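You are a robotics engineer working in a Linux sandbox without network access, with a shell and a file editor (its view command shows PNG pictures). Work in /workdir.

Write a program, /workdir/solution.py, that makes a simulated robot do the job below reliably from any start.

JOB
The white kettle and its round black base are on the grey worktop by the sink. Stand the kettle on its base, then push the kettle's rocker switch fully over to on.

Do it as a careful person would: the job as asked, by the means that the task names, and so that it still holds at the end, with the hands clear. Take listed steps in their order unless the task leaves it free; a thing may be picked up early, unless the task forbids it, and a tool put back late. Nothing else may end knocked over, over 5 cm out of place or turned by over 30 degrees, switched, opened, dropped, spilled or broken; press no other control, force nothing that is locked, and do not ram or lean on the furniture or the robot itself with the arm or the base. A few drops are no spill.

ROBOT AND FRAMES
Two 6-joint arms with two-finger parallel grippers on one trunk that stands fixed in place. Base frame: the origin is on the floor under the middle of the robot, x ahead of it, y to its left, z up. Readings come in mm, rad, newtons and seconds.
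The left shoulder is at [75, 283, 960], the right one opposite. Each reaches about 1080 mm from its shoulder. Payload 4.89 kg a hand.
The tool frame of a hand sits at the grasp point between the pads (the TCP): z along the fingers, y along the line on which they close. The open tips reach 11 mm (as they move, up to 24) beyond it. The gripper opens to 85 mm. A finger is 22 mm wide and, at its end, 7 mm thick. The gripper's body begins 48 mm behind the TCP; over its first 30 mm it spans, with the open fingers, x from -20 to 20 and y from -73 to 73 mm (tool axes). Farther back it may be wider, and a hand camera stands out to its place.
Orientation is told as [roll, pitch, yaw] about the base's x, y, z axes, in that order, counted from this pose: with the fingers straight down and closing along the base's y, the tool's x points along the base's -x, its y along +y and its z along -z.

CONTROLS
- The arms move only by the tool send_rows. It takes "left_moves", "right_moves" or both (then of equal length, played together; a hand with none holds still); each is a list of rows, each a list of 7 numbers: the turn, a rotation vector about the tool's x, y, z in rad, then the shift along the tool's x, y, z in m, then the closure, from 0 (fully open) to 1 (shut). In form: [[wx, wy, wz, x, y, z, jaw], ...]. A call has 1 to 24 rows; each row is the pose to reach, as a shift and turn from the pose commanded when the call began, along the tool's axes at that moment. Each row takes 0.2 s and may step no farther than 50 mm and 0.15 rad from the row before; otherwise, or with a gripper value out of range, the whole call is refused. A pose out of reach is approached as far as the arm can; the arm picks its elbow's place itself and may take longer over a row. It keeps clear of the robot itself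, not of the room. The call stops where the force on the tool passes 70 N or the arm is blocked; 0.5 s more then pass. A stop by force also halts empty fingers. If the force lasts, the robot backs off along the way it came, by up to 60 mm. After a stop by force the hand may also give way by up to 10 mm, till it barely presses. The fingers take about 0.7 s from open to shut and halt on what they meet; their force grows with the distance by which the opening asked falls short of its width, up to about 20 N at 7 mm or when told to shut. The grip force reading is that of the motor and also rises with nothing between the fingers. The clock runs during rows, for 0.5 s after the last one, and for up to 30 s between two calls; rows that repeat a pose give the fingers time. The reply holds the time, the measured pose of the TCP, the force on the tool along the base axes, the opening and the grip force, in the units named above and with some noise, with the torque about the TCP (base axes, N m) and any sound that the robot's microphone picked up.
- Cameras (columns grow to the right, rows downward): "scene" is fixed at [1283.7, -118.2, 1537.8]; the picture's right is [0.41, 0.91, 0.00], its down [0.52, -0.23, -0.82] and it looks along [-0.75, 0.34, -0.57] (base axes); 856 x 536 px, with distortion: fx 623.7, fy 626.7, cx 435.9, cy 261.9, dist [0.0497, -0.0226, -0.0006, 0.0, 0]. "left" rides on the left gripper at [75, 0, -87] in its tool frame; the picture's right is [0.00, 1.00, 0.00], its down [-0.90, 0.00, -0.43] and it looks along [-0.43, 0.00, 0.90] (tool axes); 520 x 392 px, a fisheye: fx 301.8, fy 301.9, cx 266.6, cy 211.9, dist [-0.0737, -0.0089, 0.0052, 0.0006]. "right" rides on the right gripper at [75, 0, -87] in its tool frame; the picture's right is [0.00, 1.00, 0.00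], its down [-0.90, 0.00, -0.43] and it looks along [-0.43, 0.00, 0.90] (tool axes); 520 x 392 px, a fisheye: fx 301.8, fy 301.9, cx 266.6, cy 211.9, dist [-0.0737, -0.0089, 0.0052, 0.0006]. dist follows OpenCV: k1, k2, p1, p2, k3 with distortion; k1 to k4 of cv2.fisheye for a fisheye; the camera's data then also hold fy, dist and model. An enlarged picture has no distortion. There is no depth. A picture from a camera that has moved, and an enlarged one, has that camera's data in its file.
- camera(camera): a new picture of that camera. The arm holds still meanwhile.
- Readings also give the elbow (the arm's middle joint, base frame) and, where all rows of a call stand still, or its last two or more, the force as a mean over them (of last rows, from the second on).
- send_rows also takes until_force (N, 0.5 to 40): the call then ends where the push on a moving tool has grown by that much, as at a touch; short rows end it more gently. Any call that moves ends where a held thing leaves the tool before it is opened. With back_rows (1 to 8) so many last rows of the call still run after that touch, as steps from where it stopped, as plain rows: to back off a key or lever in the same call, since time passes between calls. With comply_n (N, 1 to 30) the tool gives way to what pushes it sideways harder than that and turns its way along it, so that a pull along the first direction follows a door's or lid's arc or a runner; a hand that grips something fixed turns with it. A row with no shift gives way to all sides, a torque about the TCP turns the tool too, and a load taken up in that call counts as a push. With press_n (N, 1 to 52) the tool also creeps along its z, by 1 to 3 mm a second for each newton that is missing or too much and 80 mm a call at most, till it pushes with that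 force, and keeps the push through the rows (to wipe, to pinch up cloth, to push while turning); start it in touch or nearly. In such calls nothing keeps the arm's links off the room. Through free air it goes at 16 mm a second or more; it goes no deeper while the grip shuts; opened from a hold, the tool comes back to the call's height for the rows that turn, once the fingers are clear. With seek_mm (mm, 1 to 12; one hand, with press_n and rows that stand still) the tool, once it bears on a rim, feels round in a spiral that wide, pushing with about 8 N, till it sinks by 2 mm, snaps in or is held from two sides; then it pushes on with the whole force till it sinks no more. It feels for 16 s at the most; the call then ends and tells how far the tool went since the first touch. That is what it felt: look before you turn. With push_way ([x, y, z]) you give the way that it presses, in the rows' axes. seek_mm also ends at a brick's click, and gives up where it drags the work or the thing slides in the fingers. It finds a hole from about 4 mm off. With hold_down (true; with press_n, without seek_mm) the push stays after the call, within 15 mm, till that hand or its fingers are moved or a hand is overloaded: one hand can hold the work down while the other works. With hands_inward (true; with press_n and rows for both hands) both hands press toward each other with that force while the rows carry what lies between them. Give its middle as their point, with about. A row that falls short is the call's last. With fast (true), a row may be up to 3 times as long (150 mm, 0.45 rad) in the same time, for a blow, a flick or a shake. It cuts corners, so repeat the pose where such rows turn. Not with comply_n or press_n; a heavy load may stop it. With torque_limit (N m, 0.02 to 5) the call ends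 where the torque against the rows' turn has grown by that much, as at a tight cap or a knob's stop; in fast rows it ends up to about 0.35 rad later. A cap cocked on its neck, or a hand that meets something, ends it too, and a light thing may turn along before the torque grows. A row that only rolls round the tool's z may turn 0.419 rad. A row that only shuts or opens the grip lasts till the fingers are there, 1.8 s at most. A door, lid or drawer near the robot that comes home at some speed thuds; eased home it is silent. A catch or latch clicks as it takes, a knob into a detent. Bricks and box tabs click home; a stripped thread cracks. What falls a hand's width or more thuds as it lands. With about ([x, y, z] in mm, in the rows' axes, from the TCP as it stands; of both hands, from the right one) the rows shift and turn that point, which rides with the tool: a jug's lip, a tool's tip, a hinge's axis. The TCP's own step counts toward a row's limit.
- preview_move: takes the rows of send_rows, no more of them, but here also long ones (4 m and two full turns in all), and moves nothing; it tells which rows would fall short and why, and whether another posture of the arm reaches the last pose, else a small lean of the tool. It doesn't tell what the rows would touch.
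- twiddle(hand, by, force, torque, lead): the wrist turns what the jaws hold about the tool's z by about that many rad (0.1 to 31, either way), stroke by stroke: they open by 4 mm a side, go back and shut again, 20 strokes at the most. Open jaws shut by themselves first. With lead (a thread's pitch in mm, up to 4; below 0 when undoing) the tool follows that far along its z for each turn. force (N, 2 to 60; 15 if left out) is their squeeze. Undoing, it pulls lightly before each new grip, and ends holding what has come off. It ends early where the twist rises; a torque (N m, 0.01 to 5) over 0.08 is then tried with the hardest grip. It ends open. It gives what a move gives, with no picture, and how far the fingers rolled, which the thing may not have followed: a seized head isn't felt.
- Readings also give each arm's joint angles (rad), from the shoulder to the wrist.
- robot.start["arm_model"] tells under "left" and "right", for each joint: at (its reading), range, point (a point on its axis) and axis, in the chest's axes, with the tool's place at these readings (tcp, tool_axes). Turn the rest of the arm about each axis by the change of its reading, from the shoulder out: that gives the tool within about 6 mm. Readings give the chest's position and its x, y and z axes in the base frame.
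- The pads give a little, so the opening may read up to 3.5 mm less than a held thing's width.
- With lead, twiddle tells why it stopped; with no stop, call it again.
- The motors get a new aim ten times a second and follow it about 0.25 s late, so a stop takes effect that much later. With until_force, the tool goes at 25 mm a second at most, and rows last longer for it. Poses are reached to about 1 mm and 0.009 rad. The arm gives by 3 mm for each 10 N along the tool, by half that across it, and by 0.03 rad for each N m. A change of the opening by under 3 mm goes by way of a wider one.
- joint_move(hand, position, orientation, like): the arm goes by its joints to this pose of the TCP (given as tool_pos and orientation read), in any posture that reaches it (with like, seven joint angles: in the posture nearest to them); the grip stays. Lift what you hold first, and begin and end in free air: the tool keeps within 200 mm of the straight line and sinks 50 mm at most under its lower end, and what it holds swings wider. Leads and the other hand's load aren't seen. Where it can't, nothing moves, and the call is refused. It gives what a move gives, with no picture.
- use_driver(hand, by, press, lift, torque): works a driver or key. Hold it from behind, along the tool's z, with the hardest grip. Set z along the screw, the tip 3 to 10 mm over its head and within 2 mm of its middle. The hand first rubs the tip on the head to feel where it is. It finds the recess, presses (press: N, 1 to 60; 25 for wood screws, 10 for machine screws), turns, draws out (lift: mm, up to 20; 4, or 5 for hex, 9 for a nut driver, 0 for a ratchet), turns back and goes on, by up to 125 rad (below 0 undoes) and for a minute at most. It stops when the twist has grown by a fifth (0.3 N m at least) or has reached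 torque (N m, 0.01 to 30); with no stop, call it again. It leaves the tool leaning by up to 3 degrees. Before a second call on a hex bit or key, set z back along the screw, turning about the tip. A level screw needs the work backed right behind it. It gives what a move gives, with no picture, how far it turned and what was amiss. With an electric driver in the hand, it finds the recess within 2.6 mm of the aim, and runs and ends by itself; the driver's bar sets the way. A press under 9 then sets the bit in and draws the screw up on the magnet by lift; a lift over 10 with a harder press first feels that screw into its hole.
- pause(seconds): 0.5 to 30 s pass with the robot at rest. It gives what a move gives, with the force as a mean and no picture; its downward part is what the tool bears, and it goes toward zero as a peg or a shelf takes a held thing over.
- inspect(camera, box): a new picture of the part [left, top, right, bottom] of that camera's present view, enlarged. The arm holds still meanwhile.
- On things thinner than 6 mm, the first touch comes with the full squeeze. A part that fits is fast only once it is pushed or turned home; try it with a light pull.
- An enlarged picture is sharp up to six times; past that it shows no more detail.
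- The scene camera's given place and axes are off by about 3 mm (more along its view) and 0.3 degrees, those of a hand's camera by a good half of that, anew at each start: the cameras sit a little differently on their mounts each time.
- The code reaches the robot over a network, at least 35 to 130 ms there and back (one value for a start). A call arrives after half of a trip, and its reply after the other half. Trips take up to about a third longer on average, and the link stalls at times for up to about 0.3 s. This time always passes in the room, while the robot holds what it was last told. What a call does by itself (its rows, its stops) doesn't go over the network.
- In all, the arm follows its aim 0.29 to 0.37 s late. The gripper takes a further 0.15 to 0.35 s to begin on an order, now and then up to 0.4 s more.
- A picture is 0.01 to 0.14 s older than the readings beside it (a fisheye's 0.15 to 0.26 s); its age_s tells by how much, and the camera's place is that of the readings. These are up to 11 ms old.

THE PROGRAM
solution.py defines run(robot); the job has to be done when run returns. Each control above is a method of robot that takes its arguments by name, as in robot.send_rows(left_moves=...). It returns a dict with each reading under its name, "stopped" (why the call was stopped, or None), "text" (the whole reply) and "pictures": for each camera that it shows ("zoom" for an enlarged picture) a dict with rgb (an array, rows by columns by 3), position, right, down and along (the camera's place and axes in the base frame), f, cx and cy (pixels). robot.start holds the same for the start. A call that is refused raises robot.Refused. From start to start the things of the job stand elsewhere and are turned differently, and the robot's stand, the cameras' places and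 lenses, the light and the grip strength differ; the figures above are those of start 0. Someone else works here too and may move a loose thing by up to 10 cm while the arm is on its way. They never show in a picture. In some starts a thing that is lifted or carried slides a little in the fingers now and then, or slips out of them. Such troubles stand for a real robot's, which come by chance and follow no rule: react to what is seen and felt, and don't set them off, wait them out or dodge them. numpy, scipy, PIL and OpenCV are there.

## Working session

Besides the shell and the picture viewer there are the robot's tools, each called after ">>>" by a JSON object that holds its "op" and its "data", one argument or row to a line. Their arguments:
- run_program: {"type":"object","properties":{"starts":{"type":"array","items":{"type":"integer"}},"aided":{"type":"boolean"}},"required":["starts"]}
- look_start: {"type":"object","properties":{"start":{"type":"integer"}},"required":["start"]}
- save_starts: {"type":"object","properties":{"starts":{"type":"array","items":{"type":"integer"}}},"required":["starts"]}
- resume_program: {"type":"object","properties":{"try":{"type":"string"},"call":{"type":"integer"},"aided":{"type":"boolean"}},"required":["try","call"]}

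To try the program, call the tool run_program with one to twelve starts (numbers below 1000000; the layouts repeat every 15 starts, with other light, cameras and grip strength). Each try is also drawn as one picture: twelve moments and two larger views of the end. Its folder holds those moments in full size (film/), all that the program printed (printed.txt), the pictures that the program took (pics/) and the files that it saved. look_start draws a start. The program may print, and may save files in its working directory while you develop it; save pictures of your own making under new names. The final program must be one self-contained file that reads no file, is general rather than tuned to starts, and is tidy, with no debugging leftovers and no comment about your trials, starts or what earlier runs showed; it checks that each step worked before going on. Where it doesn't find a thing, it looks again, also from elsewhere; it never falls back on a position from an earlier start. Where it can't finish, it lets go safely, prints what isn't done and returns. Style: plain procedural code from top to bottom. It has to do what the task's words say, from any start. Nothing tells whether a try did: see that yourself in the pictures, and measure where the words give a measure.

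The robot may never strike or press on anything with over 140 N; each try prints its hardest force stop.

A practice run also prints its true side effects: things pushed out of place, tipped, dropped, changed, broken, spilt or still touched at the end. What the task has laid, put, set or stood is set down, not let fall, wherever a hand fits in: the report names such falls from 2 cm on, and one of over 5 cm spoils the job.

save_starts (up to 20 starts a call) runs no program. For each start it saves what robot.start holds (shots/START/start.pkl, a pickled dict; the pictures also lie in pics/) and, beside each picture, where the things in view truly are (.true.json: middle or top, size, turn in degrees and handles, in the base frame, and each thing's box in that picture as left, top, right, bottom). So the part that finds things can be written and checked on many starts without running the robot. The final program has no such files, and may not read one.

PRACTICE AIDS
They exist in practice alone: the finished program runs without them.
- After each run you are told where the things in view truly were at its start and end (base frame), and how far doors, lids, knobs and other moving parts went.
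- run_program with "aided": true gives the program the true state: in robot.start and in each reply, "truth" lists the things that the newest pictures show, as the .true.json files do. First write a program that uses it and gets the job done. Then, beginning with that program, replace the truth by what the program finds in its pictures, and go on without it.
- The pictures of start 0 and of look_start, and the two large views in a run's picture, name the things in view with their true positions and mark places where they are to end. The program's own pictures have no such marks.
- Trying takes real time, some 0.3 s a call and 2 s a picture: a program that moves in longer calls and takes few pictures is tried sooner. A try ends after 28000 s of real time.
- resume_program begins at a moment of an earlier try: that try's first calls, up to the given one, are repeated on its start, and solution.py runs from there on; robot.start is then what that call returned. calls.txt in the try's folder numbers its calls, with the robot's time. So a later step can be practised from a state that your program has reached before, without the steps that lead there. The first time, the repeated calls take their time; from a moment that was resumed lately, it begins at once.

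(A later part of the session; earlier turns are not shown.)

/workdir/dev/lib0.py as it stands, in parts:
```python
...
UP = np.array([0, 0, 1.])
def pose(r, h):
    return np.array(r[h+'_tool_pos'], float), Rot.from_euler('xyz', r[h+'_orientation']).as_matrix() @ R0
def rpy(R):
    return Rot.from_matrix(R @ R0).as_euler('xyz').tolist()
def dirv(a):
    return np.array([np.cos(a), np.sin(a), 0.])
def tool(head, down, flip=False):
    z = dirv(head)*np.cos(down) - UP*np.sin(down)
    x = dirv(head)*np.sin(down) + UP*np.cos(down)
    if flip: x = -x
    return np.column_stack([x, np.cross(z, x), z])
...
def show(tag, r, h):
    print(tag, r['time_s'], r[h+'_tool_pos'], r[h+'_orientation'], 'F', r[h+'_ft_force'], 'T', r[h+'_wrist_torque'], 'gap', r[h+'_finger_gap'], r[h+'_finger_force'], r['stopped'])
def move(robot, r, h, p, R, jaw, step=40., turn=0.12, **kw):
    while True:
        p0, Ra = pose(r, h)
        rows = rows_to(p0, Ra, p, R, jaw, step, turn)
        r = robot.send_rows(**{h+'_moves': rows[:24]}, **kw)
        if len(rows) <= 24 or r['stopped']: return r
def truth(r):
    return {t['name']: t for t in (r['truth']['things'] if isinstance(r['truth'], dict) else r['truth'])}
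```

View /workdir/runs/002_start12/film.png

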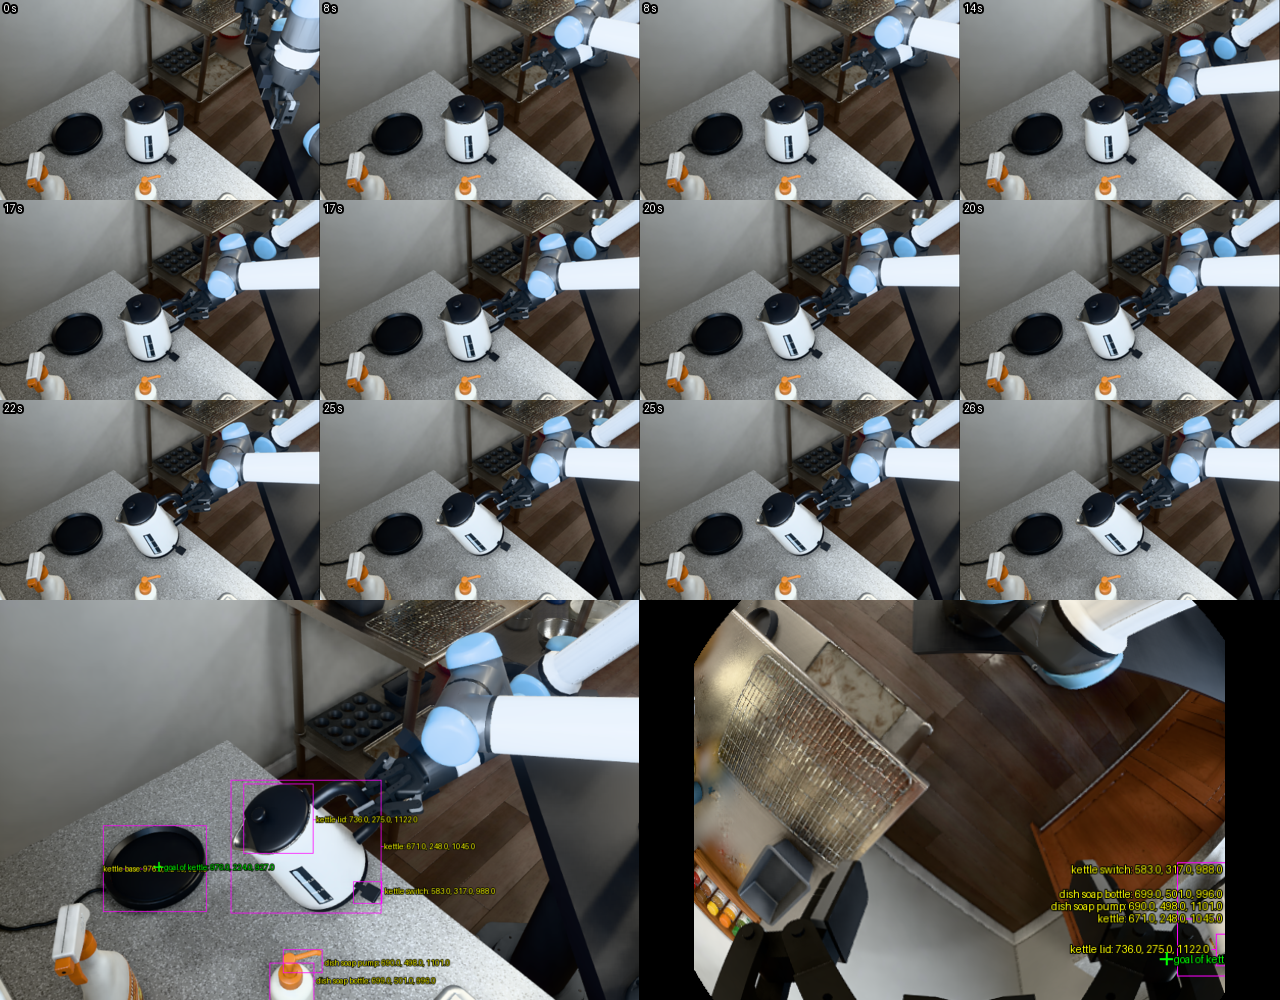

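```bash
cd /workdir; cat runs/002_start12/pics/001_zoom.json; echo; head -c 2500 runs/002_start12/printed.txt | tail -c 1000; python3 - <<'E'
import cv2, numpy as np
d='runs/002_start12/pics/'
a=[cv2.imread(d+n+'.png') for n in ['001_zoom','002_zoom','007_left','011_left']]
print([x.shape for x in a])
def rs(x,h): return cv2.resize(x,(int(x.shape[1]*h/x.shape[0]),h))
top=np.hstack([rs(a[0],700),rs(a[1],700)]); bot=np.hstack([rs(a[2],500),rs(a[3],500)])
W=max(top.shape[1],bot.shape[1])
pad=lambda x: np.pad(x,((0,0),(0,W-x.shape[1]),(0,0)))
cv2.imwrite('dev/v.png',np.vstack([pad(top),pad(bot)]))
E
```

```text
{"position": [648.1, 826.2, 1734.0], "right": [-0.9995, -0.0329, 0.0], "down": [-0.0234, 0.7111, -0.7027], "along": [0.0231, -0.7023, -0.7115], "f": 1779.2, "cx": 491.4, "cy": 65.6, "age_s": 0.037}
03] gap 85.2 0.0 None
time_s: 8.2
left_tool_pos: [511.8, 183.2, 1177.2]
left_orientation: [-0.01, 1.218, -2.77]
left_ft_force: [0.0, -0.1, -0.7]
left_wrist_torque: [0.01, -0.01, 0.03]
left_finger_gap: 85.2
left_finger_force: 0.0
left_joint angles: [0.588, 0.103, 0.0, 1.566, -0.478, -2.457, 0.463]
left_elbow: [91.6, 390.6, 1384.3]
right_tool_pos: [299.8, -450.1, 1299.8]
right_orientation: [0.0, 0.0, 0.0]
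right_ft_force: [-0.5, 0.1, -0.1]
right_wrist_torque: [0.04, -0.04, 0.0]
right_finger_gap: 85.2
right_finger_force: 0.1
right_joint angles: [-0.712, -0.553, 0.0, 1.527, 0.974, 1.571, -0.714]
right_elbow: [-103.4, -271.4, 1322.7]
chest position: [-0.1, 0.0, 959.8]
chest axes: [[1.0, 0.0, 0.0], [0.0, 1.0, 0.0], [0.0, 0.0, 1.0]]
pre2 9.7 [530.2, 187.9, 1051.5] [0.0, 1.229, -2.759] F [-0.7, -0.4, -0.6] T [-0.02, 0.0, 0.0] gap 85.2 0.1 None
time_s: 9.7
left_tool_pos: [530.2, 187.9, 1051.5]
left_orientation: [0.0, 1.229, -2.759]
left_ft_force: [-0.7, -0.4, -0.6]
left_wrist_torque: [-0.02, 0.0[(537, 856, 3), (537, 856, 3), (392, 520, 3), (392, 520, 3)]
```

View /workdir/dev/v.png

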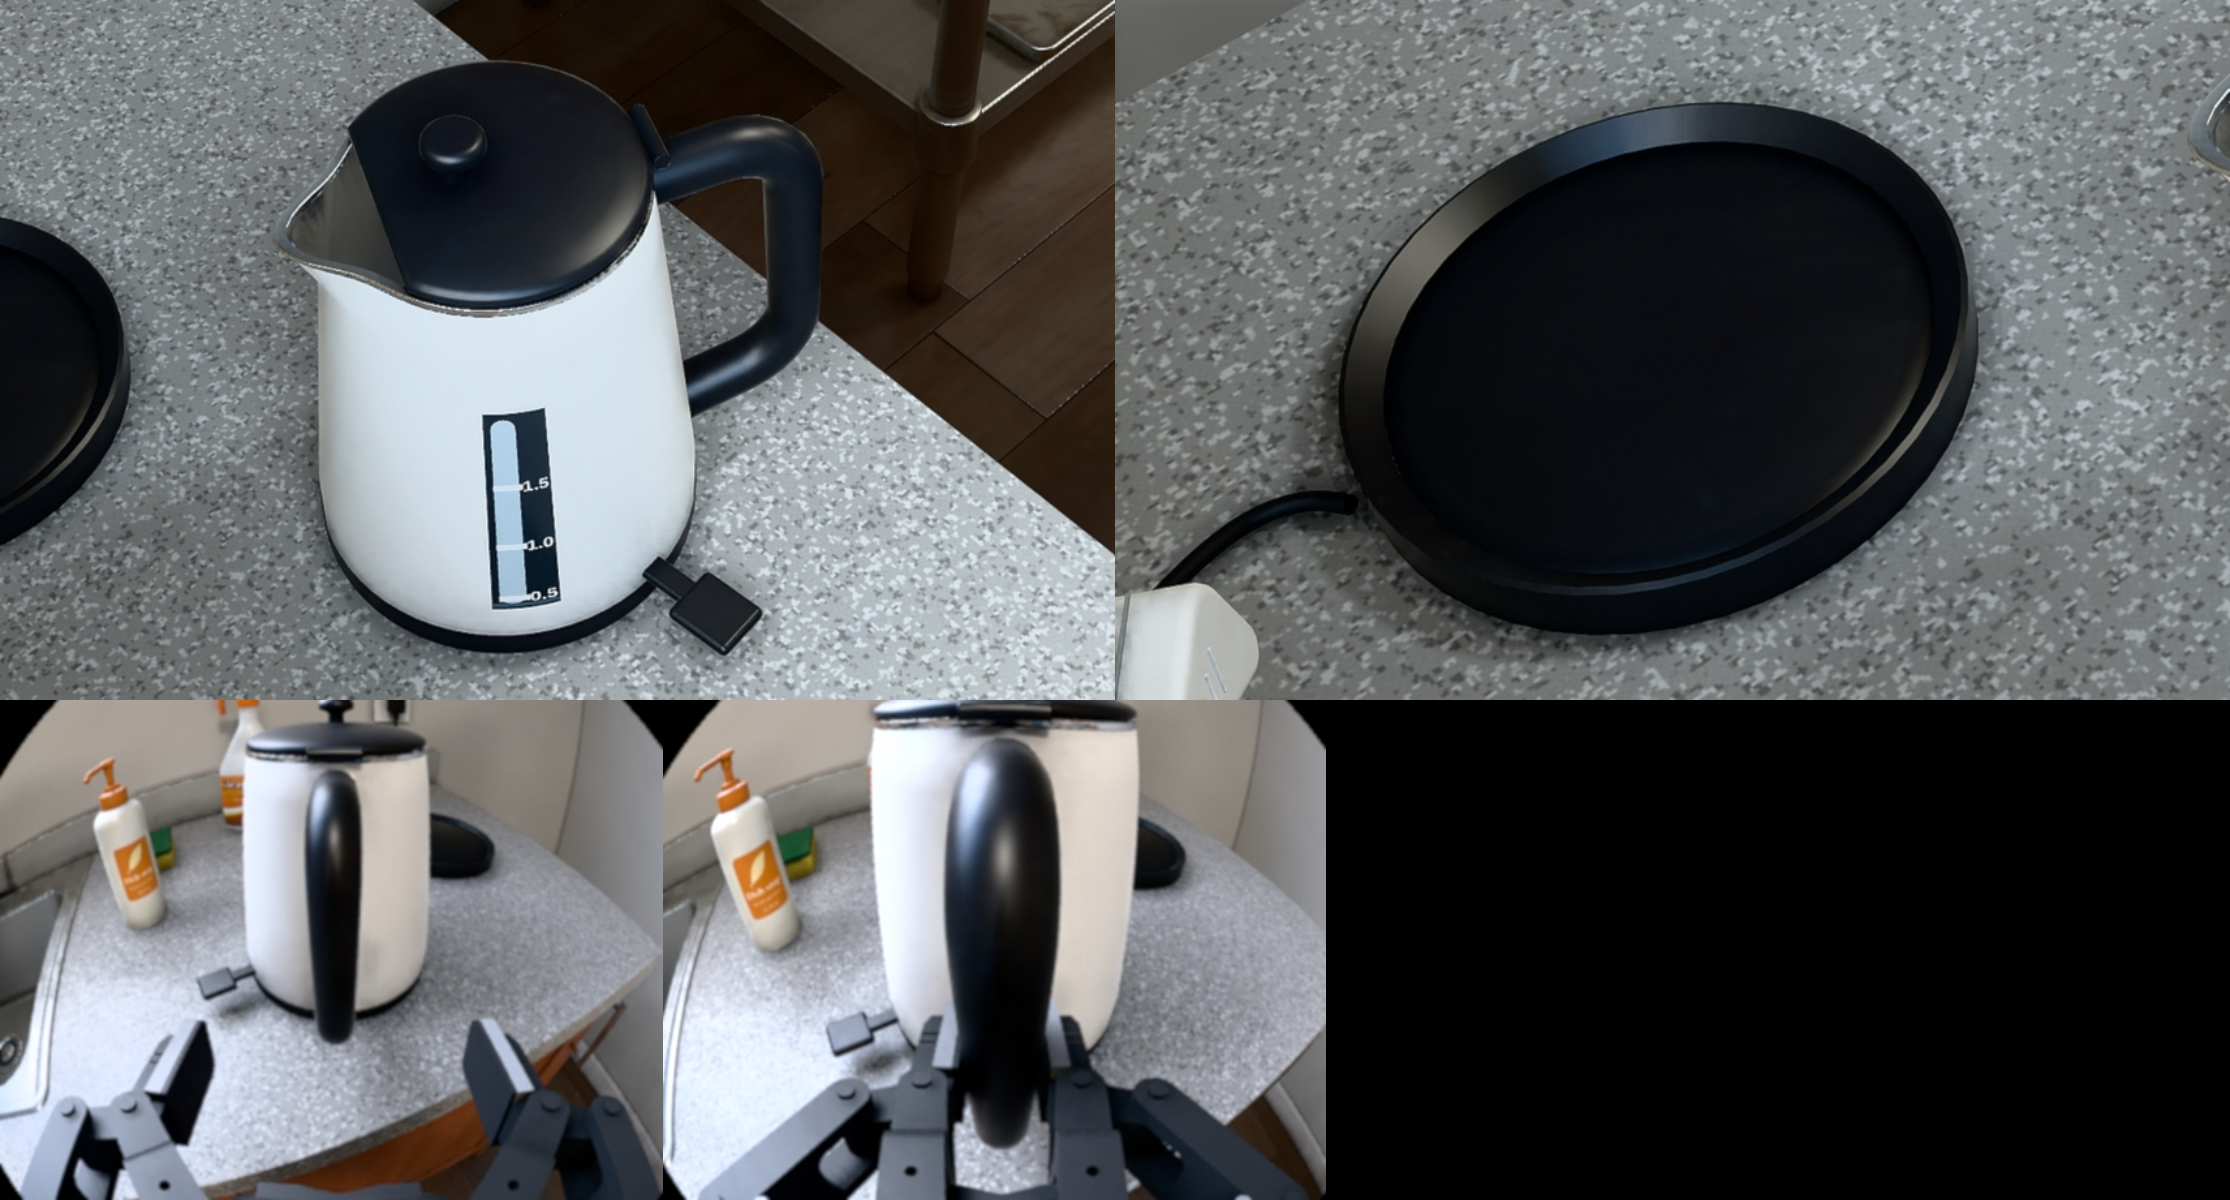

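```bash
cd /workdir; cat > dev/cam.py <<'E'
import numpy as np, cv2, json
def load(path):
    c=json.load(open(path+'.json')); c={k:(np.array(v) if isinstance(v,list) else v) for k,v in c.items()}
    c['rgb']=cv2.imread(path+'.png')[:,:,::-1].copy(); return c
def project(c,P):
    d=np.asarray(P,float)-c['position']
    x,y,z=d@c['right'],d@c['down'],d@c['along']
    if c.get('model')=='fisheye':
        r=np.hypot(x,y)+1e-9; t=np.arctan2(r,z); k=c['dist']; t2=t*t
        s=t*(1+t2*(k[0]+t2*(k[1]+t2*(k[2]+t2*k[3]))))/r; u,v=x*s,y*s
    else:
        u,v=x/z,y/z
        if 'dist' in c:
            k1,k2,p1,p2,k3=c['dist']; r2=u*u+v*v; s=1+r2*(k1+r2*(k2+r2*k3))
            u,v=u*s+2*p1*u*v+p2*(r2+2*u*u), v*s+p1*(r2+2*v*v)+2*p2*u*v
    return np.stack([c['cx']+c['f']*u,c['cy']+c.get('fy',c['f'])*v],-1)
def rect(c,o,ex,ey,xr,yr,s=3,grid=20):
    xs=np.arange(xr[0],xr[1],1/s); ys=np.arange(yr[1],yr[0],-1/s)
    P=o+xs[None,:,None]*ex+ys[:,None,None]*ey
    uv=project(c,P).astype(np.float32)
    im=cv2.remap(c['rgb'][:,:,::-1].copy(),uv[...,0],uv[...,1],cv2.INTER_LINEAR)
    im=(255*(im/255.)**0.6).astype(np.uint8)
    for x in range(int(np.ceil(xr[0]/grid))*grid,xr[1],grid):
        u=int((x-xr[0])*s); cv2.line(im,(u,0),(u,im.shape[0]),(0,200,0),1); cv2.putText(im,str(x),(u+2,12),0,.4,(0,0,255),1)
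    for y in range(int(np.ceil(yr[0]/grid))*grid,yr[1],grid):
        v=int((yr[1]-y)*s); cv2.line(im,(0,v),(im.shape[1],v),(0,200,0),1); cv2.putText(im,str(y),(2,v-2),0,.4,(0,0,255),1)
    return im
E
cat dev/lib0.py > solution.py; cat >> solution.py <<'E'
def run(robot):
    r = robot.start
    T = truth(r); k = T['kettle']; a = np.radians(k['yaw'])
    h = 'left'
    C = np.array(k['centre'], float) - 31.5*dirv(a); C[2] = 910
    print(C, a)
    r = robot.joint_move(hand='right', position=[300,-450,1300], orientation=[0,0,0]); show('park', r, 'right')
    # side view
    R = tool(a-np.pi/2, np.radians(-10))
    cam = C + dirv(a)*60 + dirv(a+np.pi/2)*420 + UP*200
    p = cam - R @ np.array([75,0,-87.])
    r = robot.joint_move(hand=h, position=list(p+UP*150), orientation=rpy(R)); show('pre', r, h)
    r = move(robot, r, h, p, R, 0); show('view', r, h)
    robot.camera(camera=h)
    robot.inspect(camera=h, box=[160,100,380,300])
    r = move(robot, r, h, p+UP*200, R, 0); show('view', r, h)
    R = tool(a+np.pi, np.radians(70))
    G = C + dirv(a)*84 + UP*170
    r = robot.joint_move(hand=h, position=list(G-R[:,2]*150), orientation=rpy(R)); show('pre', r, h)
    robot.camera(camera=h)
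    r = move(robot, r, h, G-R[:,2]*50, R, 0.3); show('pre', r, h)
    robot.camera(camera=h)
    r = move(robot, r, h, G, R, 0.3, step=10, until_force=5); show('at', r, h)
    r = robot.send_rows(left_moves=[[0,0,0,0,0,0,1]]); show('shut', r, h)
    robot.camera(camera=h)
    for i in range(4):
        p, Rr = pose(r, h)
        r = move(robot, r, h, p+UP*25, Rr, 1, step=10); show('lift', r, h)
        r = robot.pause(seconds=1); show('pause', r, h)
        c = robot.camera(camera='scene'); print(truth(c)['kettle'])
    robot.camera(camera=h)
E
```

```text
(no output)
```

>>> {"op": "run_program", "data": {
  "starts": [13],
  "aided": true
}}

```text
start 13: the program crashed; ended at 2 s after 2 calls; force stops 0; side effects: none; picture: runs/003_start13/film.png
truly, at the start (base frame, mm): kettle middle [737.0, 97.0, 1008.0], turned -50.0 degrees; kettle base top [976.0, 223.0, 927.0], turned -135.0 degrees; kettle switch middle [678.0, 16.0, 932.0], turned to -0.0 degrees (shut 0.0, open 14.0); kettle lid middle [719.0, 119.0, 1109.0], turned to -0.0 degrees (shut 0.0, open 82.0); dish soap pump middle [690.0, 498.0, 1101.0], slid to -0.0 (shut 0.0, open 12.0)
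truly, at the end (base frame, mm): kettle middle [737.0, 97.0, 1008.0], turned -50.0 degrees; kettle base top [976.0, 223.0, 927.0], turned -135.0 degrees; kettle switch middle [678.0, 16.0, 932.0], turned to -0.0 degrees (shut 0.0, open 14.0); kettle lid middle [719.0, 119.0, 1109.0], turned to -0.0 degrees (shut 0.0, open 82.0); dish soap pump middle [690.0, 498.0, 1101.0], slid to -0.0 (shut 0.0, open 12.0)
truly, parts that move: kettle switch turns from 0 (shut) to 14 (open) degrees: -0 at the start, -0 to -0 on the way, -0 at the end; kettle lid turns from 0 (shut) to 82 (open) degrees: -0 at the start, -0 to -0 on the way, -0 at the end; dish soap pump slides from 0 (shut) to 12 (open) mm: -0 at the start, -0 to -0 on the way, -0 at the end
[716.75219029 121.13039996 910.        ] -0.8726646259971648
park 2.0 [299.9, -450.0, 1300.4] [0.002, -0.002, 0.0] F [0.9, -0.2, -0.1] T [0.03, -0.01, 0.02] gap 85.2 0.0 None
Traceback (most recent call last):
  File "solution.py", line 41, in run
    r = robot.joint_move(hand=h, position=list(p+UP*150), orientation=rpy(R)); show('pre', r, h)
Refused: it found no way there; nothing moved
```

```bash
cd /workdir; python3 - <<'E'
s=open('solution.py').read()
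i=s.index("    r = robot.joint_move(hand='right'"); j=s.index("    R = tool(a+np.pi, np.radians(70))")
s=s[:i]+'''    h='right'
    R = tool(a+np.pi/2, np.radians(-5))
    cam = C + dirv(a)*60 + dirv(a-np.pi/2)*380 + UP*220
    p = cam - R @ np.array([75,0,-87.])
    r = robot.joint_move(hand=h, position=list(p), orientation=rpy(R)); show('pre', r, h)
    robot.camera(camera=h)
    robot.inspect(camera=h, box=[160,100,380,300])
    r = robot.joint_move(hand='right', position=[300,-450,1300], orientation=[0,0,0]); show('park', r, 'right')
    h='left'
'''+s[j:]
open('solution.py','w').write(s)
E
```

```text
(no output)
```

>>> {"op": "run_program", "data": {
  "starts": [13],
  "aided": true
}}

```text
start 13: the program crashed; ended at 8 s after 5 calls; force stops 0; side effects: none; picture: runs/004_start13/film.png
truly, at the start (base frame, mm): kettle middle [737.0, 97.0, 1008.0], turned -50.0 degrees; kettle base top [976.0, 223.0, 927.0], turned -135.0 degrees; kettle switch middle [678.0, 16.0, 932.0], turned to -0.0 degrees (shut 0.0, open 14.0); kettle lid middle [719.0, 119.0, 1109.0], turned to -0.0 degrees (shut 0.0, open 82.0); dish soap pump middle [690.0, 498.0, 1101.0], slid to -0.0 (shut 0.0, open 12.0)
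truly, at the end (base frame, mm): kettle middle [737.0, 97.0, 1008.0], turned -50.0 degrees; kettle base top [976.0, 223.0, 927.0], turned -135.0 degrees; kettle switch middle [678.0, 16.0, 932.0], turned to -0.0 degrees (shut 0.0, open 14.0); kettle lid middle [719.0, 119.0, 1109.0], turned to -0.0 degrees (shut 0.0, open 82.0); dish soap pump middle [690.0, 498.0, 1101.0], slid to -0.0 (shut 0.0, open 12.0)
truly, parts that move: kettle switch turns from 0 (shut) to 14 (open) degrees: -0 at the start, -0 to -0 on the way, -0 at the end; kettle lid turns from 0 (shut) to 82 (open) degrees: -0 at the start, -0 to -0 on the way, -0 at the end; dish soap pump slides from 0 (shut) to 12 (open) mm: -0 at the start, -0 to -0 on the way, -0 at the end
[716.75219029 121.13039996 910.        ] -0.8726646259971648
pre 3.7 [535.4, -109.2, 1062.6] [-3.105, 1.482, 0.733] F [0.8, -0.7, 0.6] T [-0.01, 0.01, 0.01] gap 85.2 0.1 None
park 7.5 [300.0, -450.3, 1299.7] [0.002, -0.002, -0.001] F [0.4, -0.5, 0.3] T [0.02, 0.05, 0.0] gap 85.2 0.0 None
Traceback (most recent call last):
  File "solution.py", line 47, in run
    r = robot.joint_move(hand=h, position=list(G-R[:,2]*150), orientation=rpy(R)); show('pre', r, h)
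Refused: it found no way there; nothing moved
```

```bash
cd /workdir; ls runs/004_start13/pics; python3 - <<'E'
import sys; sys.path.insert(0,'dev')
from cam import *
import glob
c=load(glob.glob('runs/004_start13/pics/*zoom.png')[0][:-4])
print({k:v for k,v in c.items() if k!='rgb'})
a=np.radians(-50); e=np.array([np.cos(a),np.sin(a),0])
im=rect(c,np.array([716.75,121.13,910]),e,np.array([0,0,1.]),(-100,160),(-20,240),s=4)
cv2.imwrite('dev/v.png',im)
E
```

```text
000_left.json
000_left.png
000_right.json
000_right.png
000_scene.json
000_scene.png
002_right.json
002_right.png
003_zoom.json
003_zoom.png
{'position': array([ 463. , -169.2, 1129.3]), 'right': array([ 0.6423, -0.7664, -0.0034]), 'down': array([-0.27  , -0.2222, -0.9369]), 'along': array([ 0.7173,  0.6028, -0.3496]), 'f': 631.0, 'cx': 250.6, 'cy': 290.7, 'age_s': 0.218}
```

View /workdir/dev/v.png

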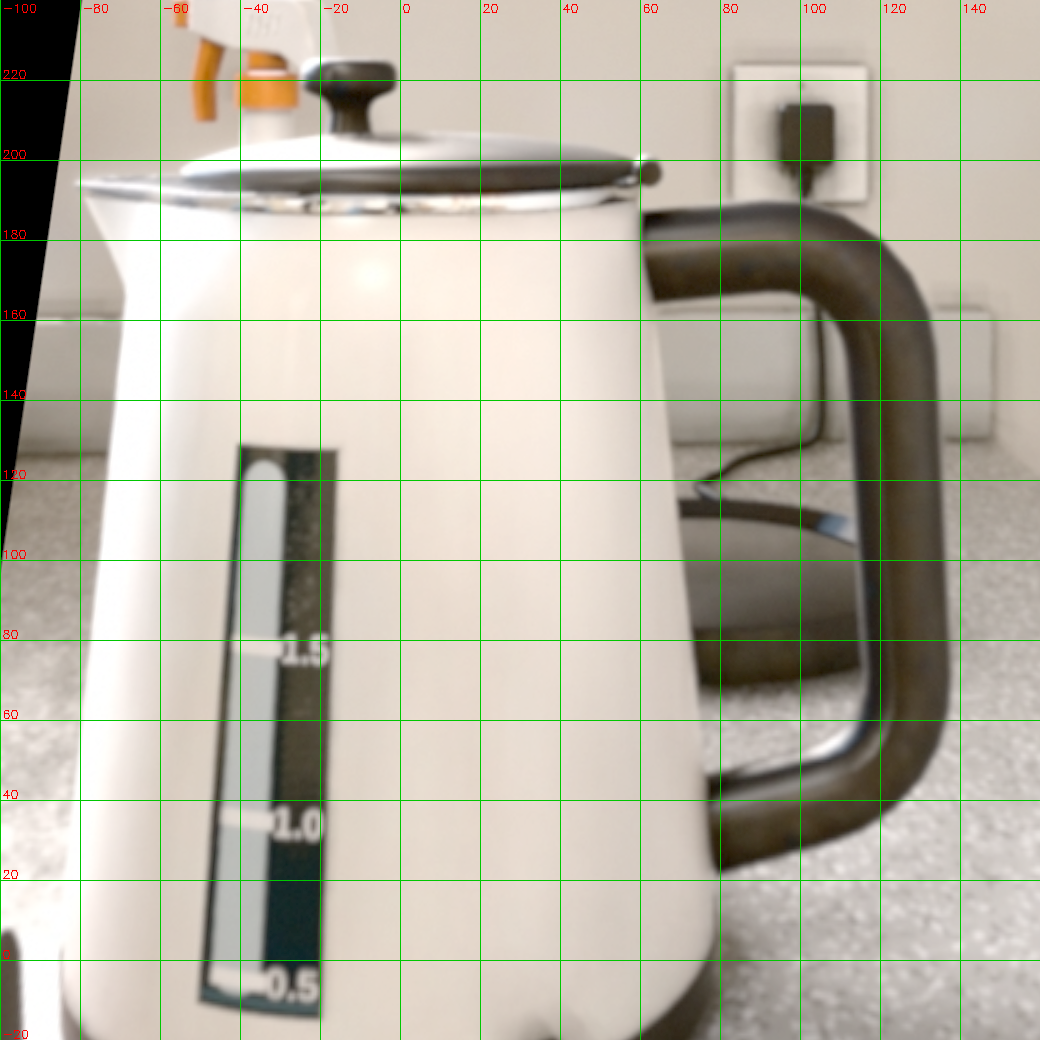

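```bash
cd /workdir; cat dev/lib0.py > solution.py; cat >> solution.py <<'E'
def kt(robot):
    k = truth(robot.camera(camera='scene'))['kettle']; return k
def run(robot):
    r = robot.start
    h = 'left'
    r = robot.joint_move(hand='right', position=[300,-450,1300], orientation=[0,0,0])
    first = True
    for down, gr, gz in [(90, 80, 168), (70, 80, 168), (50, 82, 170)]:
        k = kt(robot); a = np.radians(k['yaw']); print('=====', down, gr, gz, k)
        C = np.array(k['centre'], float) - 31.5*dirv(a); C[2] = 910
        R = tool(a+np.pi, np.radians(down), flip=True)
        G = C + dirv(a)*gr + UP*gz
        if first:
            r = robot.joint_move(hand=h, position=list(G-R[:,2]*120), orientation=rpy(R)); first=False
        r = move(robot, r, h, G-R[:,2]*60, R, 0.4)
        r = move(robot, r, h, G, R, 0.4, step=10, until_force=5); show('at', r, h)
        p, _ = pose(r, h); print('rz', (p-C)@dirv(a), p[2]-910)
        r = robot.send_rows(left_moves=[[0,0,0,0,0,0,1]]); show('shut', r, h)
        robot.camera(camera=h)
        p, _ = pose(r, h)
        for dz in (30, 60, 100):
            r = move(robot, r, h, p+UP*dz, R, 1, step=10)
            r = robot.pause(seconds=1); show('pause', r, h)
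            k = kt(robot); print(k['tilt'], k['foot_top_z'])
        r = robot.pause(seconds=10); k = kt(robot); print('after 10 s', k['tilt'], k['foot_top_z'])
        robot.camera(camera=h)
        robot.inspect(camera='scene', box=[280, 100, 620, 400])
        r = move(robot, r, h, p, R, 1, step=8); show('down', r, h)
        r = robot.send_rows(left_moves=[[0,0,0,0,0,0,0.4]])
        r = move(robot, r, h, G-R[:,2]*70, R, 0.4)
E
```

```text
(no output)
```

>>> {"op": "run_program", "data": {
  "starts": [12],
  "aided": true
}}

```text
start 12: the program ran to its end; ended at 109 s after 65 calls; force stops 0; side effects: none; picture: runs/005_start12/film.png
truly, at the start (base frame, mm): kettle middle [686.0, 252.0, 1008.0], turned -158.0 degrees; kettle base top [976.0, 224.0, 927.0], turned -135.0 degrees; kettle switch middle [628.0, 333.0, 932.0], turned to -0.0 degrees (shut 0.0, open 14.0); dish soap pump middle [690.0, 498.0, 1101.0], slid to -0.0 (shut 0.0, open 12.0); kettle lid middle [712.0, 262.0, 1109.0], turned to -0.0 degrees (shut 0.0, open 82.0); dish soap bottle middle [699.0, 501.0, 996.0], turned -20.0 degrees
truly, at the end (base frame, mm): kettle middle [681.0, 251.0, 1008.0], turned -158.0 degrees; kettle base top [976.0, 224.0, 927.0], turned -135.0 degrees; kettle switch middle [623.0, 332.0, 932.0], turned to 0.0 degrees (shut 0.0, open 14.0); kettle lid middle [708.0, 261.0, 1109.0], turned to -0.0 degrees (shut 0.0, open 82.0); dish soap pump middle [690.0, 498.0, 1101.0], slid to -0.0 (shut 0.0, open 12.0); dish soap bottle middle [699.0, 501.0, 996.0], turned -20.0 degrees; kettle base middle [976.0, 224.0, 921.0], turned -45.0 degrees
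truly, parts that move: kettle switch turns from 0 (shut) to 14 (open) degrees: -0 at the start, -0 to -0 on the way, 0 at the end; dish soap pump slides from 0 (shut) to 12 (open) mm: -0 at the start, -0 to -0 on the way, -0 at the end; kettle lid turns from 0 (shut) to 82 (open) degrees: -0 at the start, -0 to -0 on the way, -0 at the end; spray bottle trigger turns from 0 (shut) to 20 (open) degrees: -0 at the start, -0 to -0 on the way, -0 at the end
7, 0.01] gap 23.4 36.8 None
13 [909.0, 1148.0]
pause 20.1 [640.9, 235.4, 1138.8] [0.0, -0.002, 0.389] F [0.4, 0.9, -13.3] T [-0.24, 0.48, 0.02] gap 23.4 36.8 None
14 [936.0, 1181.0]
pause 23.3 [641.4, 233.7, 1177.9] [-0.005, -0.002, 0.381] F [-0.1, 1.0, -13.6] T [-0.19, 0.44, 0.04] gap 23.4 37.0 None
14 [975.0, 1220.0]
after 10 s 14 [975.0, 1220.0]
down 37.7 [641.0, 235.2, 1080.0] [0.002, -0.019, 0.387] F [0.1, 0.5, -8.7] T [0.1, -0.08, -0.12] gap 23.4 36.6 None
===== 70 80 168 {'name': 'kettle', 'centre': [684.0, 252.0, 1008.0], 'size': [219.0, 156.0, 196.0], 'yaw': -158.0, 'tilt': 0, 'foot_top_z': [910.0, 1106.0], 'handles': [[597.0, 217.0, 1023.0]]}
at 46.3 [639.3, 234.6, 1077.8] [0.004, -0.349, 0.379] F [-0.1, -0.7, 0.4] T [-0.01, 0.01, 0.0] gap 50.8 0.1 None
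rz 79.46327302457227 167.79999999999995
shut 47.9 [639.3, 234.5, 1077.0] [0.005, -0.349, 0.382] F [-0.9, -0.7, 0.0] T [0.04, 0.01, -0.07] gap 23.6 36.7 None
pause 51.4 [639.6, 234.9, 1106.3] [-0.004, -0.344, 0.386] F [0.1, -0.1, -13.8] T [-0.33, 0.8, 0.0] gap 23.3 37.1 None
2 [934.0, 1138.0]
pause 54.7 [638.3, 233.3, 1137.6] [0.002, -0.354, 0.386] F [-0.6, -0.6, -12.9] T [-0.3, 0.82, -0.02] gap 23.3 36.8 None
1 [967.0, 1168.0]
pause 58.1 [639.5, 234.6, 1177.0] [0.002, -0.354, 0.386] F [-0.4, 0.5, -14.0] T [-0.33, 0.78, 0.0] gap 23.3 36.7 None
1 [1006.0, 1207.0]
after 10 s 1 [1006.0, 1208.0]
down 72.5 [638.6, 233.0, 1079.6] [0.002, -0.363, 0.379] F [-1.9, -0.3, -6.7] T [-0.02, 0.33, 0.07] gap 23.3 36.5 None
===== 50 82 170 {'name': 'kettle', 'centre': [682.0, 250.0, 1008.0], 'size': [219.0, 156.0, 196.0], 'yaw': -158.0, 'tilt': 0, 'foot_top_z': [910.0, 1106.0], 'handles': [[595.0, 215.0, 1023.0]]}
at 80.4 [635.1, 231.1, 1080.9] [-0.001, -0.695, 0.386] F [0.0, 0.0, 0.3] T [0.0, 0.02, 0.04] gap 50.8 0.0 None
rz 82.064987394743 170.9000000000001
shut 81.9 [634.2, 230.6, 1081.2] [0.0, -0.696, 0.384] F [-3.7, 0.1, 0.9] T [0.0, -0.02, 0.0] gap 23.6 36.6 None
pause 85.0 [635.5, 231.3, 1110.3] [0.0, -0.694, 0.386] F [0.1, 0.4, -14.8] T [-0.33, 0.83, 0.0] gap 23.6 36.9 None
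1 [937.0, 1136.0]
pause 88.3 [634.5, 231.2, 1140.8] [0.005, -0.705, 0.381] F [0.8, 0.5, -13.6] T [-0.31, 0.88, 0.0] gap 23.6 36.9 None
0 [969.0, 1166.0]
pause 91.8 [633.5, 230.2, 1181.2] [-0.004, -0.695, 0.381] F [-0.2, 0.0, -14.5] T [-0.33, 0.83, -0.01] gap 23.6 36.4 None
1 [1008.0, 1207.0]
after 10 s 1 [1007.0, 1207.0]
down 106.2 [634.9, 231.4, 1082.4] [0.003, -0.705, 0.384] F [-0.7, 0.6, -11.8] T [-0.29, 0.68, 0.0] gap 23.6 37.0 None
```

```bash
cd /workdir; ls runs runs/005_start12/pics | head -70 | tr '\n' ' '; head -8 runs/005_start12/printed.txt; python3 - <<'E'
import cv2, numpy as np, glob
d='runs/005_start12/pics/'
z=sorted(glob.glob(d+'*zoom.png')); l=sorted(glob.glob(d+'*left.png'))
print(z,l)
def rs(x,h): return cv2.resize(x,(int(x.shape[1]*h/x.shape[0]),h))
top=np.hstack([rs(cv2.imread(f)[:,130:730],460) for f in z]); bot=np.hstack([cv2.imread(f) for f in l[2::2]])
W=max(top.shape[1],bot.shape[1])
pad=lambda x: np.pad(x,((0,0),(0,W-x.shape[1]),(0,0)))
cv2.imwrite('dev/v.png',np.vstack([pad(top),pad(bot)]))
E
```

```text
runs: 002_start12 003_start13 004_start13 005_start12  runs/005_start12/pics: 000_left.json 000_left.png 000_right.json 000_right.png 000_scene.json 000_scene.png 002_scene.json 002_scene.png 009_left.json 009_left.png 012_scene.json 012_scene.png 015_scene.json 015_scene.png 018_scene.json 018_scene.png 021_scene.json 021_scene.png 022_left.json 022_left.png 023_zoom.json 023_zoom.png 028_scene.json 028_scene.png 033_left.json 033_left.png 036_scene.json 036_scene.png 039_scene.json 039_scene.png 042_scene.json 042_scene.png 045_scene.json 045_scene.png 046_left.json 046_left.png 047_zoom.json 047_zoom.png 052_scene.json 052_scene.png 057_left.json 057_left.png 060_scene.json 060_scene.png 063_scene.json 063_scene.png 066_scene.json 066_scene.png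 069_scene.json 069_scene.png 070_left.json 070_left.png 071_zoom.json 071_zoom.png ===== 90 80 168 {'name': 'kettle', 'centre': [686.0, 252.0, 1008.0], 'size': [219.0, 156.0, 196.0], 'yaw': -158.0, 'tilt': 0, 'foot_top_z': [910.0, 1106.0], 'handles': [[599.0, 218.0, 1023.0]]}
at 11.4 [641.4, 233.6, 1078.7] [0.0, -0.002, 0.379] F [-0.2, -0.4, -0.4] T [-0.03, 0.04, -0.05] gap 51.1 0.1 None
rz 79.74516123253149 168.70000000000005
shut 13.7 [641.1, 233.8, 1078.2] [0.0, -0.004, 0.381] F [-2.3, 1.9, 0.7] T [-0.11, 0.18, 0.0] gap 24.4 35.0 None
pause 16.8 [641.3, 232.9, 1107.6] [0.002, 0.005, 0.379] F [0.4, 0.6, -12.3] T [-0.21, 0.37, 0.01] gap 23.4 36.8 None
13 [909.0, 1148.0]
pause 20.1 [640.9, 235.4, 1138.8] [0.0, -0.002, 0.389] F [0.4, 0.9, -13.3] T [-0.24, 0.48, 0.02] gap 23.4 36.8 None
14 [936.0, 1181.0]
['runs/005_start12/pics/023_zoom.png', 'runs/005_start12/pics/047_zoom.png', 'runs/005_start12/pics/071_zoom.png'] ['runs/005_start12/pics/000_left.png', 'runs/005_start12/pics/009_left.png', 'runs/005_start12/pics/022_left.png', 'runs/005_start12/pics/033_left.png', 'runs/005_start12/pics/046_left.png', 'runs/005_start12/pics/057_left.png', 'runs/005_start12/pics/070_left.png']
```

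View /workdir/dev/v.png

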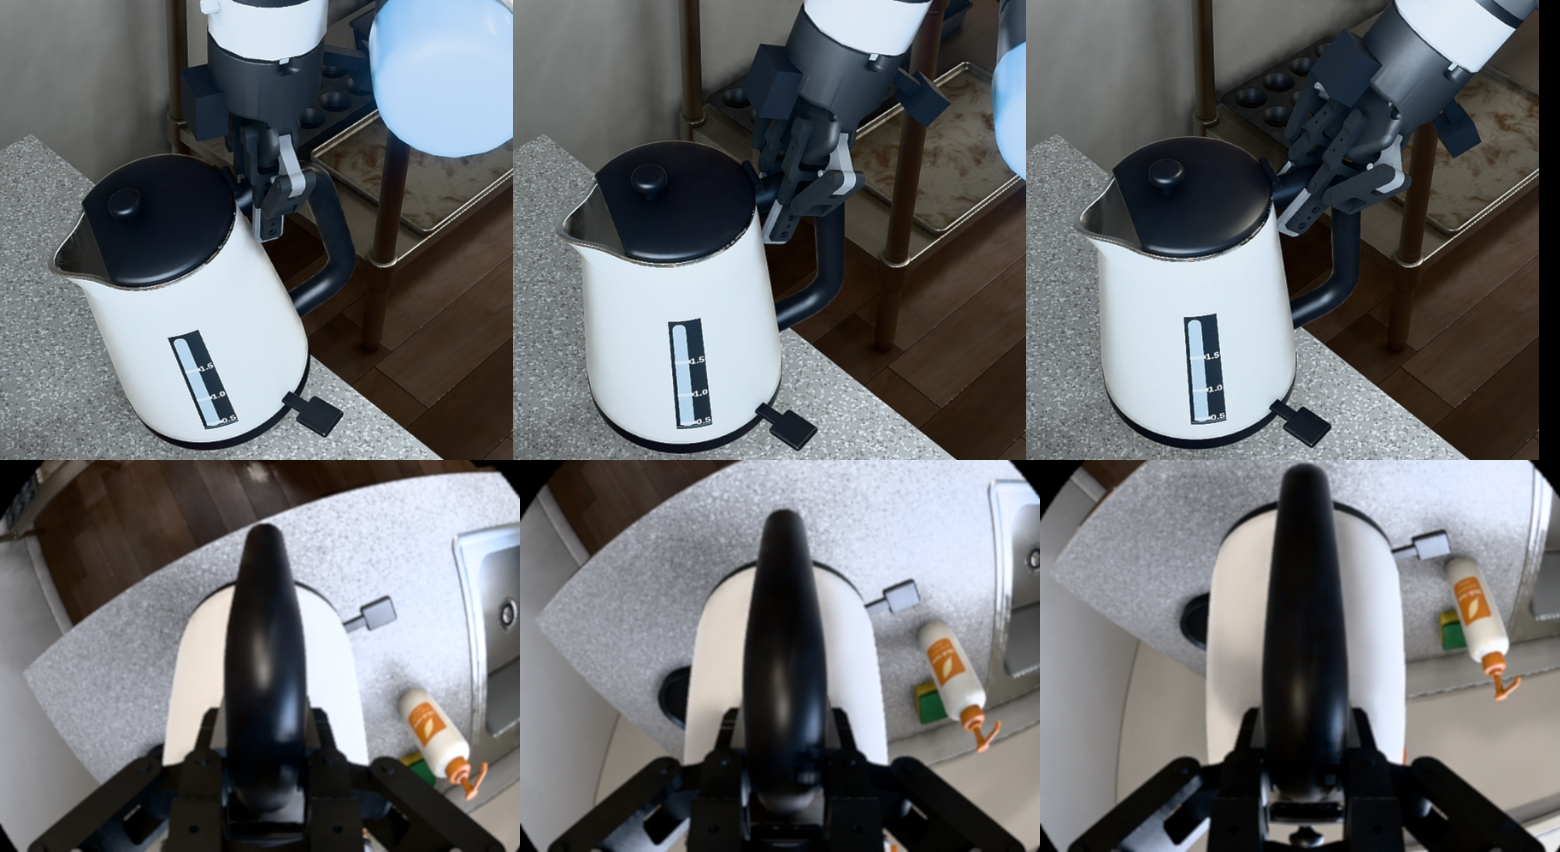

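```bash
cd /workdir; cat > dev/kin.py <<'E'
def arm_geometry(start, hand):
    m = start['arm_model'][hand]
    pt = np.array(m['point'], float) + start['chest position']
    n = np.array(m['axis'][1], float)
    flat = lambda v: np.linalg.norm(v - (v @ n) * n)
    tcp = np.array(m['tcp'], float) + start['chest position']
    z = np.array(m['tool_axes'][2], float)
    wrist = pt[6] + z * ((pt[5] - pt[6]) @ z)
    return dict(foot=pt[0], side=-m['axis'][0][2], upper=flat(pt[3]-pt[1]), fore=flat(pt[4]-pt[3]),
                offset=(wrist-pt[0]) @ n, link=flat(wrist-pt[4]), tool=np.linalg.norm(tcp-wrist), range=np.array(m['range']))
def ik(g, p, R):
    z = R[..., 2]; s = g['side']
    w = p - g['tool']*z - g['foot']
    rho = np.hypot(w[..., 0], w[..., 1])
    phi = np.arctan2(w[..., 1], w[..., 0]) - np.arcsin(np.clip(g['offset']/rho, -1, 1))
    f = np.stack([np.cos(phi), np.sin(phi), 0*phi], -1); n = np.cross(UP, f)
    u = np.cross(z, n); u /= np.linalg.norm(u, axis=-1, keepdims=True)
    v = w - g['link']*u
    a, b = (v*f).sum(-1), v[..., 2]
    d = np.hypot(a, b)
    q3 = np.arccos(np.clip((d*d - g['upper']**2 - g['fore']**2)/(2*g['upper']*g['fore']), -1, 1))
    q1 = np.arctan2(a, b) - np.arctan2(g['fore']*np.sin(q3), g['upper']+g['fore']*np.cos(q3))
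    q4 = q1 + q3 - np.arctan2(-u[..., 2], (u*f).sum(-1))
    q5 = np.arccos(-s*(z*n).sum(-1))
    q6 = -s*np.arctan2((np.cross(-u, R[..., 0])*z).sum(-1), -(u*R[..., 0]).sum(-1))
    return np.stack([-s*phi, q1, 0*q1, q3, q4, q5, q6], -1), g['upper']+g['fore']-d
E
cat > dev/t1.py <<'E'
exec(open('dev/lib0.py').read()); exec(open('dev/kin.py').read())
import json
def tr(i):
    T={}
    for c in ['scene','left','right']:
        for t in json.load(open(f'shots/{i}/pics/000_{c}.true.json'))['things']: T[t['name']]=t
    return T
np.set_printoptions(precision=3, suppress=True, linewidth=200)
for i in range(15):
    s=pickle.load(open(f'shots/{i}/start.pkl','rb')); T=tr(i)
    G={h:arm_geometry(s,h) for h in ('left','right')}
    if i<1:
        for h in G: print({k:v for k,v in G[h].items() if k!='range'}); print(ik(G[h],*pose(s,h)), s[h+'_joint angles'])
    a=np.radians(T['kettle']['yaw']); C=np.array(T['kettle']['centre'],float)-31.5*dirv(a); C[2]=910
    B=np.array(T['kettle base']['top'],float); B[2]=910
    out=f'{i:2d} C{C[:2].round()} a={np.degrees(a):5.0f} '
    for h in G:
        out+=h[0]+': pick '
        for d in (50,60,70,80):
            out+='%4d'%ik(G[h],C+dirv(a)*80+UP*(168+15),tool(a+np.pi,np.radians(d)))[1]
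        out+=' put '
        for d in (50,60,70,80):
            out+='%5d'%max(ik(G[h],B+dirv(b)*80+UP*(168+40),tool(b+np.pi,np.radians(d)))[1] for b in np.arange(0,6.3,.1))
        out+=' | '
    print(out)
E
python3 dev/t1.py
python3 - <<'E'
import sys; sys.path.insert(0,'dev')
from cam import *
c=load('runs/002_start12/pics/002_zoom')
ex=np.array([-1,0,0.]); ey=np.array([0,-1,0.])
a=rect(c,np.array([976,224,932.]),ex,ey,(-115,115),(-115,115),s=3)
c=load('runs/002_start12/pics/001_zoom')
t=np.radians(-158-60); e=np.array([np.cos(t),np.sin(t),0]); C=np.array([686,252,936.])-31.5*np.array([np.cos(np.radians(-158)),np.sin(np.radians(-158)),0])
b=rect(c,C,e,np.cross([0,0,1],e),(50,150),(-57,58),s=6,grid=10)
cv2.imwrite('dev/v.png',np.hstack([a,b]))
E
```

```text
{'foot': array([ 60.1, 420. , 960. ]), 'side': 1.0, 'upper': np.float64(424.9843212732967), 'fore': np.float64(391.98339688639794), 'offset': np.float64(-133.9729028909582), 'link': np.float64(99.96931653872961), 'tool': np.float64(242.10994020655863)}
(array([-0.11 , -0.205, -0.   ,  1.425,  1.22 ,  1.571, -0.11 ]), np.float64(198.42061324017698)) [-0.11, -0.204, 0.0, 1.426, 1.22, 1.571, -0.11]
{'foot': array([  60.1, -420. ,  960. ]), 'side': -1.0, 'upper': np.float64(425.0243184462294), 'fore': np.float64(391.9941427859858), 'offset': np.float64(134.03901953558804), 'link': np.float64(100.00389127369236), 'tool': np.float64(242.01374041331334)}
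(array([ 0.544, -0.055, -0.   ,  1.38 ,  1.325,  1.571,  0.544]), np.float64(186.53236334358178)) [0.545, -0.054, 0.0, 1.381, 1.326, 1.571, 0.545]
 0 C[746. 153.] a=  127 l: pick  294 258 220 182 put   183  143   99   53 | r: pick  -73 -70 -67 -63 put   -19  -56  -98 -142 | 
 1 C[660. 303.] a=  153 l: pick  429 384 340 297 put    96   57   14  -30 | r: pick  -47 -56 -64 -72 put   -83 -119 -160 -204 | 
 2 C[723. 147.] a=  119 l: pick  290 256 223 189 put   183  143   99   53 | r: pick  -92 -82 -72 -62 put   -19  -56  -98 -142 | 
 3 C[652. 293.] a=  136 l: pick  396 359 322 287 put   205  164  120   74 | r: pick -109-106-101 -96 put    -5  -42  -84 -128 | 
 4 C[746. 235.] a=  -62 l: pick  -57 -30  -1  29 put   192  152  108   62 | r: pick  -51 -60 -68 -77 put   -62  -99 -140 -184 | 
 5 C[679. 225.] a=   45 l: pick   31  53  77 103 put   183  143   99   53 | r: pick -295-256-215-170 put   -41  -78 -119 -163 | 
 6 C[693. 160.] a=   45 l: pick   16  37  58  81 put   220  179  134   88 | r: pick -261-223-181-137 put   -15  -52  -93 -138 | 
 7 C[728. 158.] a=  -26 l: pick -128 -92 -52  -9 put   144  105   61   16 | r: pick -158-138-117 -95 put   -27  -64 -105 -150 | 
 8 C[793. 342.] a= -134 l: pick  232 207 181 154 put   113   74   31  -13 | r: pick   40   3 -37 -82 put     5  -31  -73 -118 | 
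 9 C[ 755. -245.] a= -155 l: pick  -31 -45 -60 -75 put  -115 -151 -191 -235 | r: pick  351 307 262 217 put   319  275  229  183 | 
10 C[717. 304.] a=  133 l: pick  334 299 265 231 put   183  143   99   53 | r: pick -158-154-150-144 put   -19  -56  -98 -143 | 
11 C[658. 288.] a=  145 l: pick  416 374 332 291 put   193  152  108   62 | r: pick  -68 -71 -74 -76 put   -62  -98 -140 -184 | 
12 C[715. 264.] a= -158 l: pick  338 304 268 231 put   144  105   61   16 | r: pick  120  86  47   7 put   -27  -64 -106 -150 | 
13 C[717. 121.] a=  -50 l: pick -113 -79 -42  -3 put   144  105   61   16 | r: pick  -39 -33 -28 -22 put   -27  -64 -105 -150 | 
14 C[729. 418.] a= -127 l: pick  285 260 235 209 put   192  152  108   62 | r: pick   25 -10 -52 -96 put   -62  -99 -140 -184 | 
```

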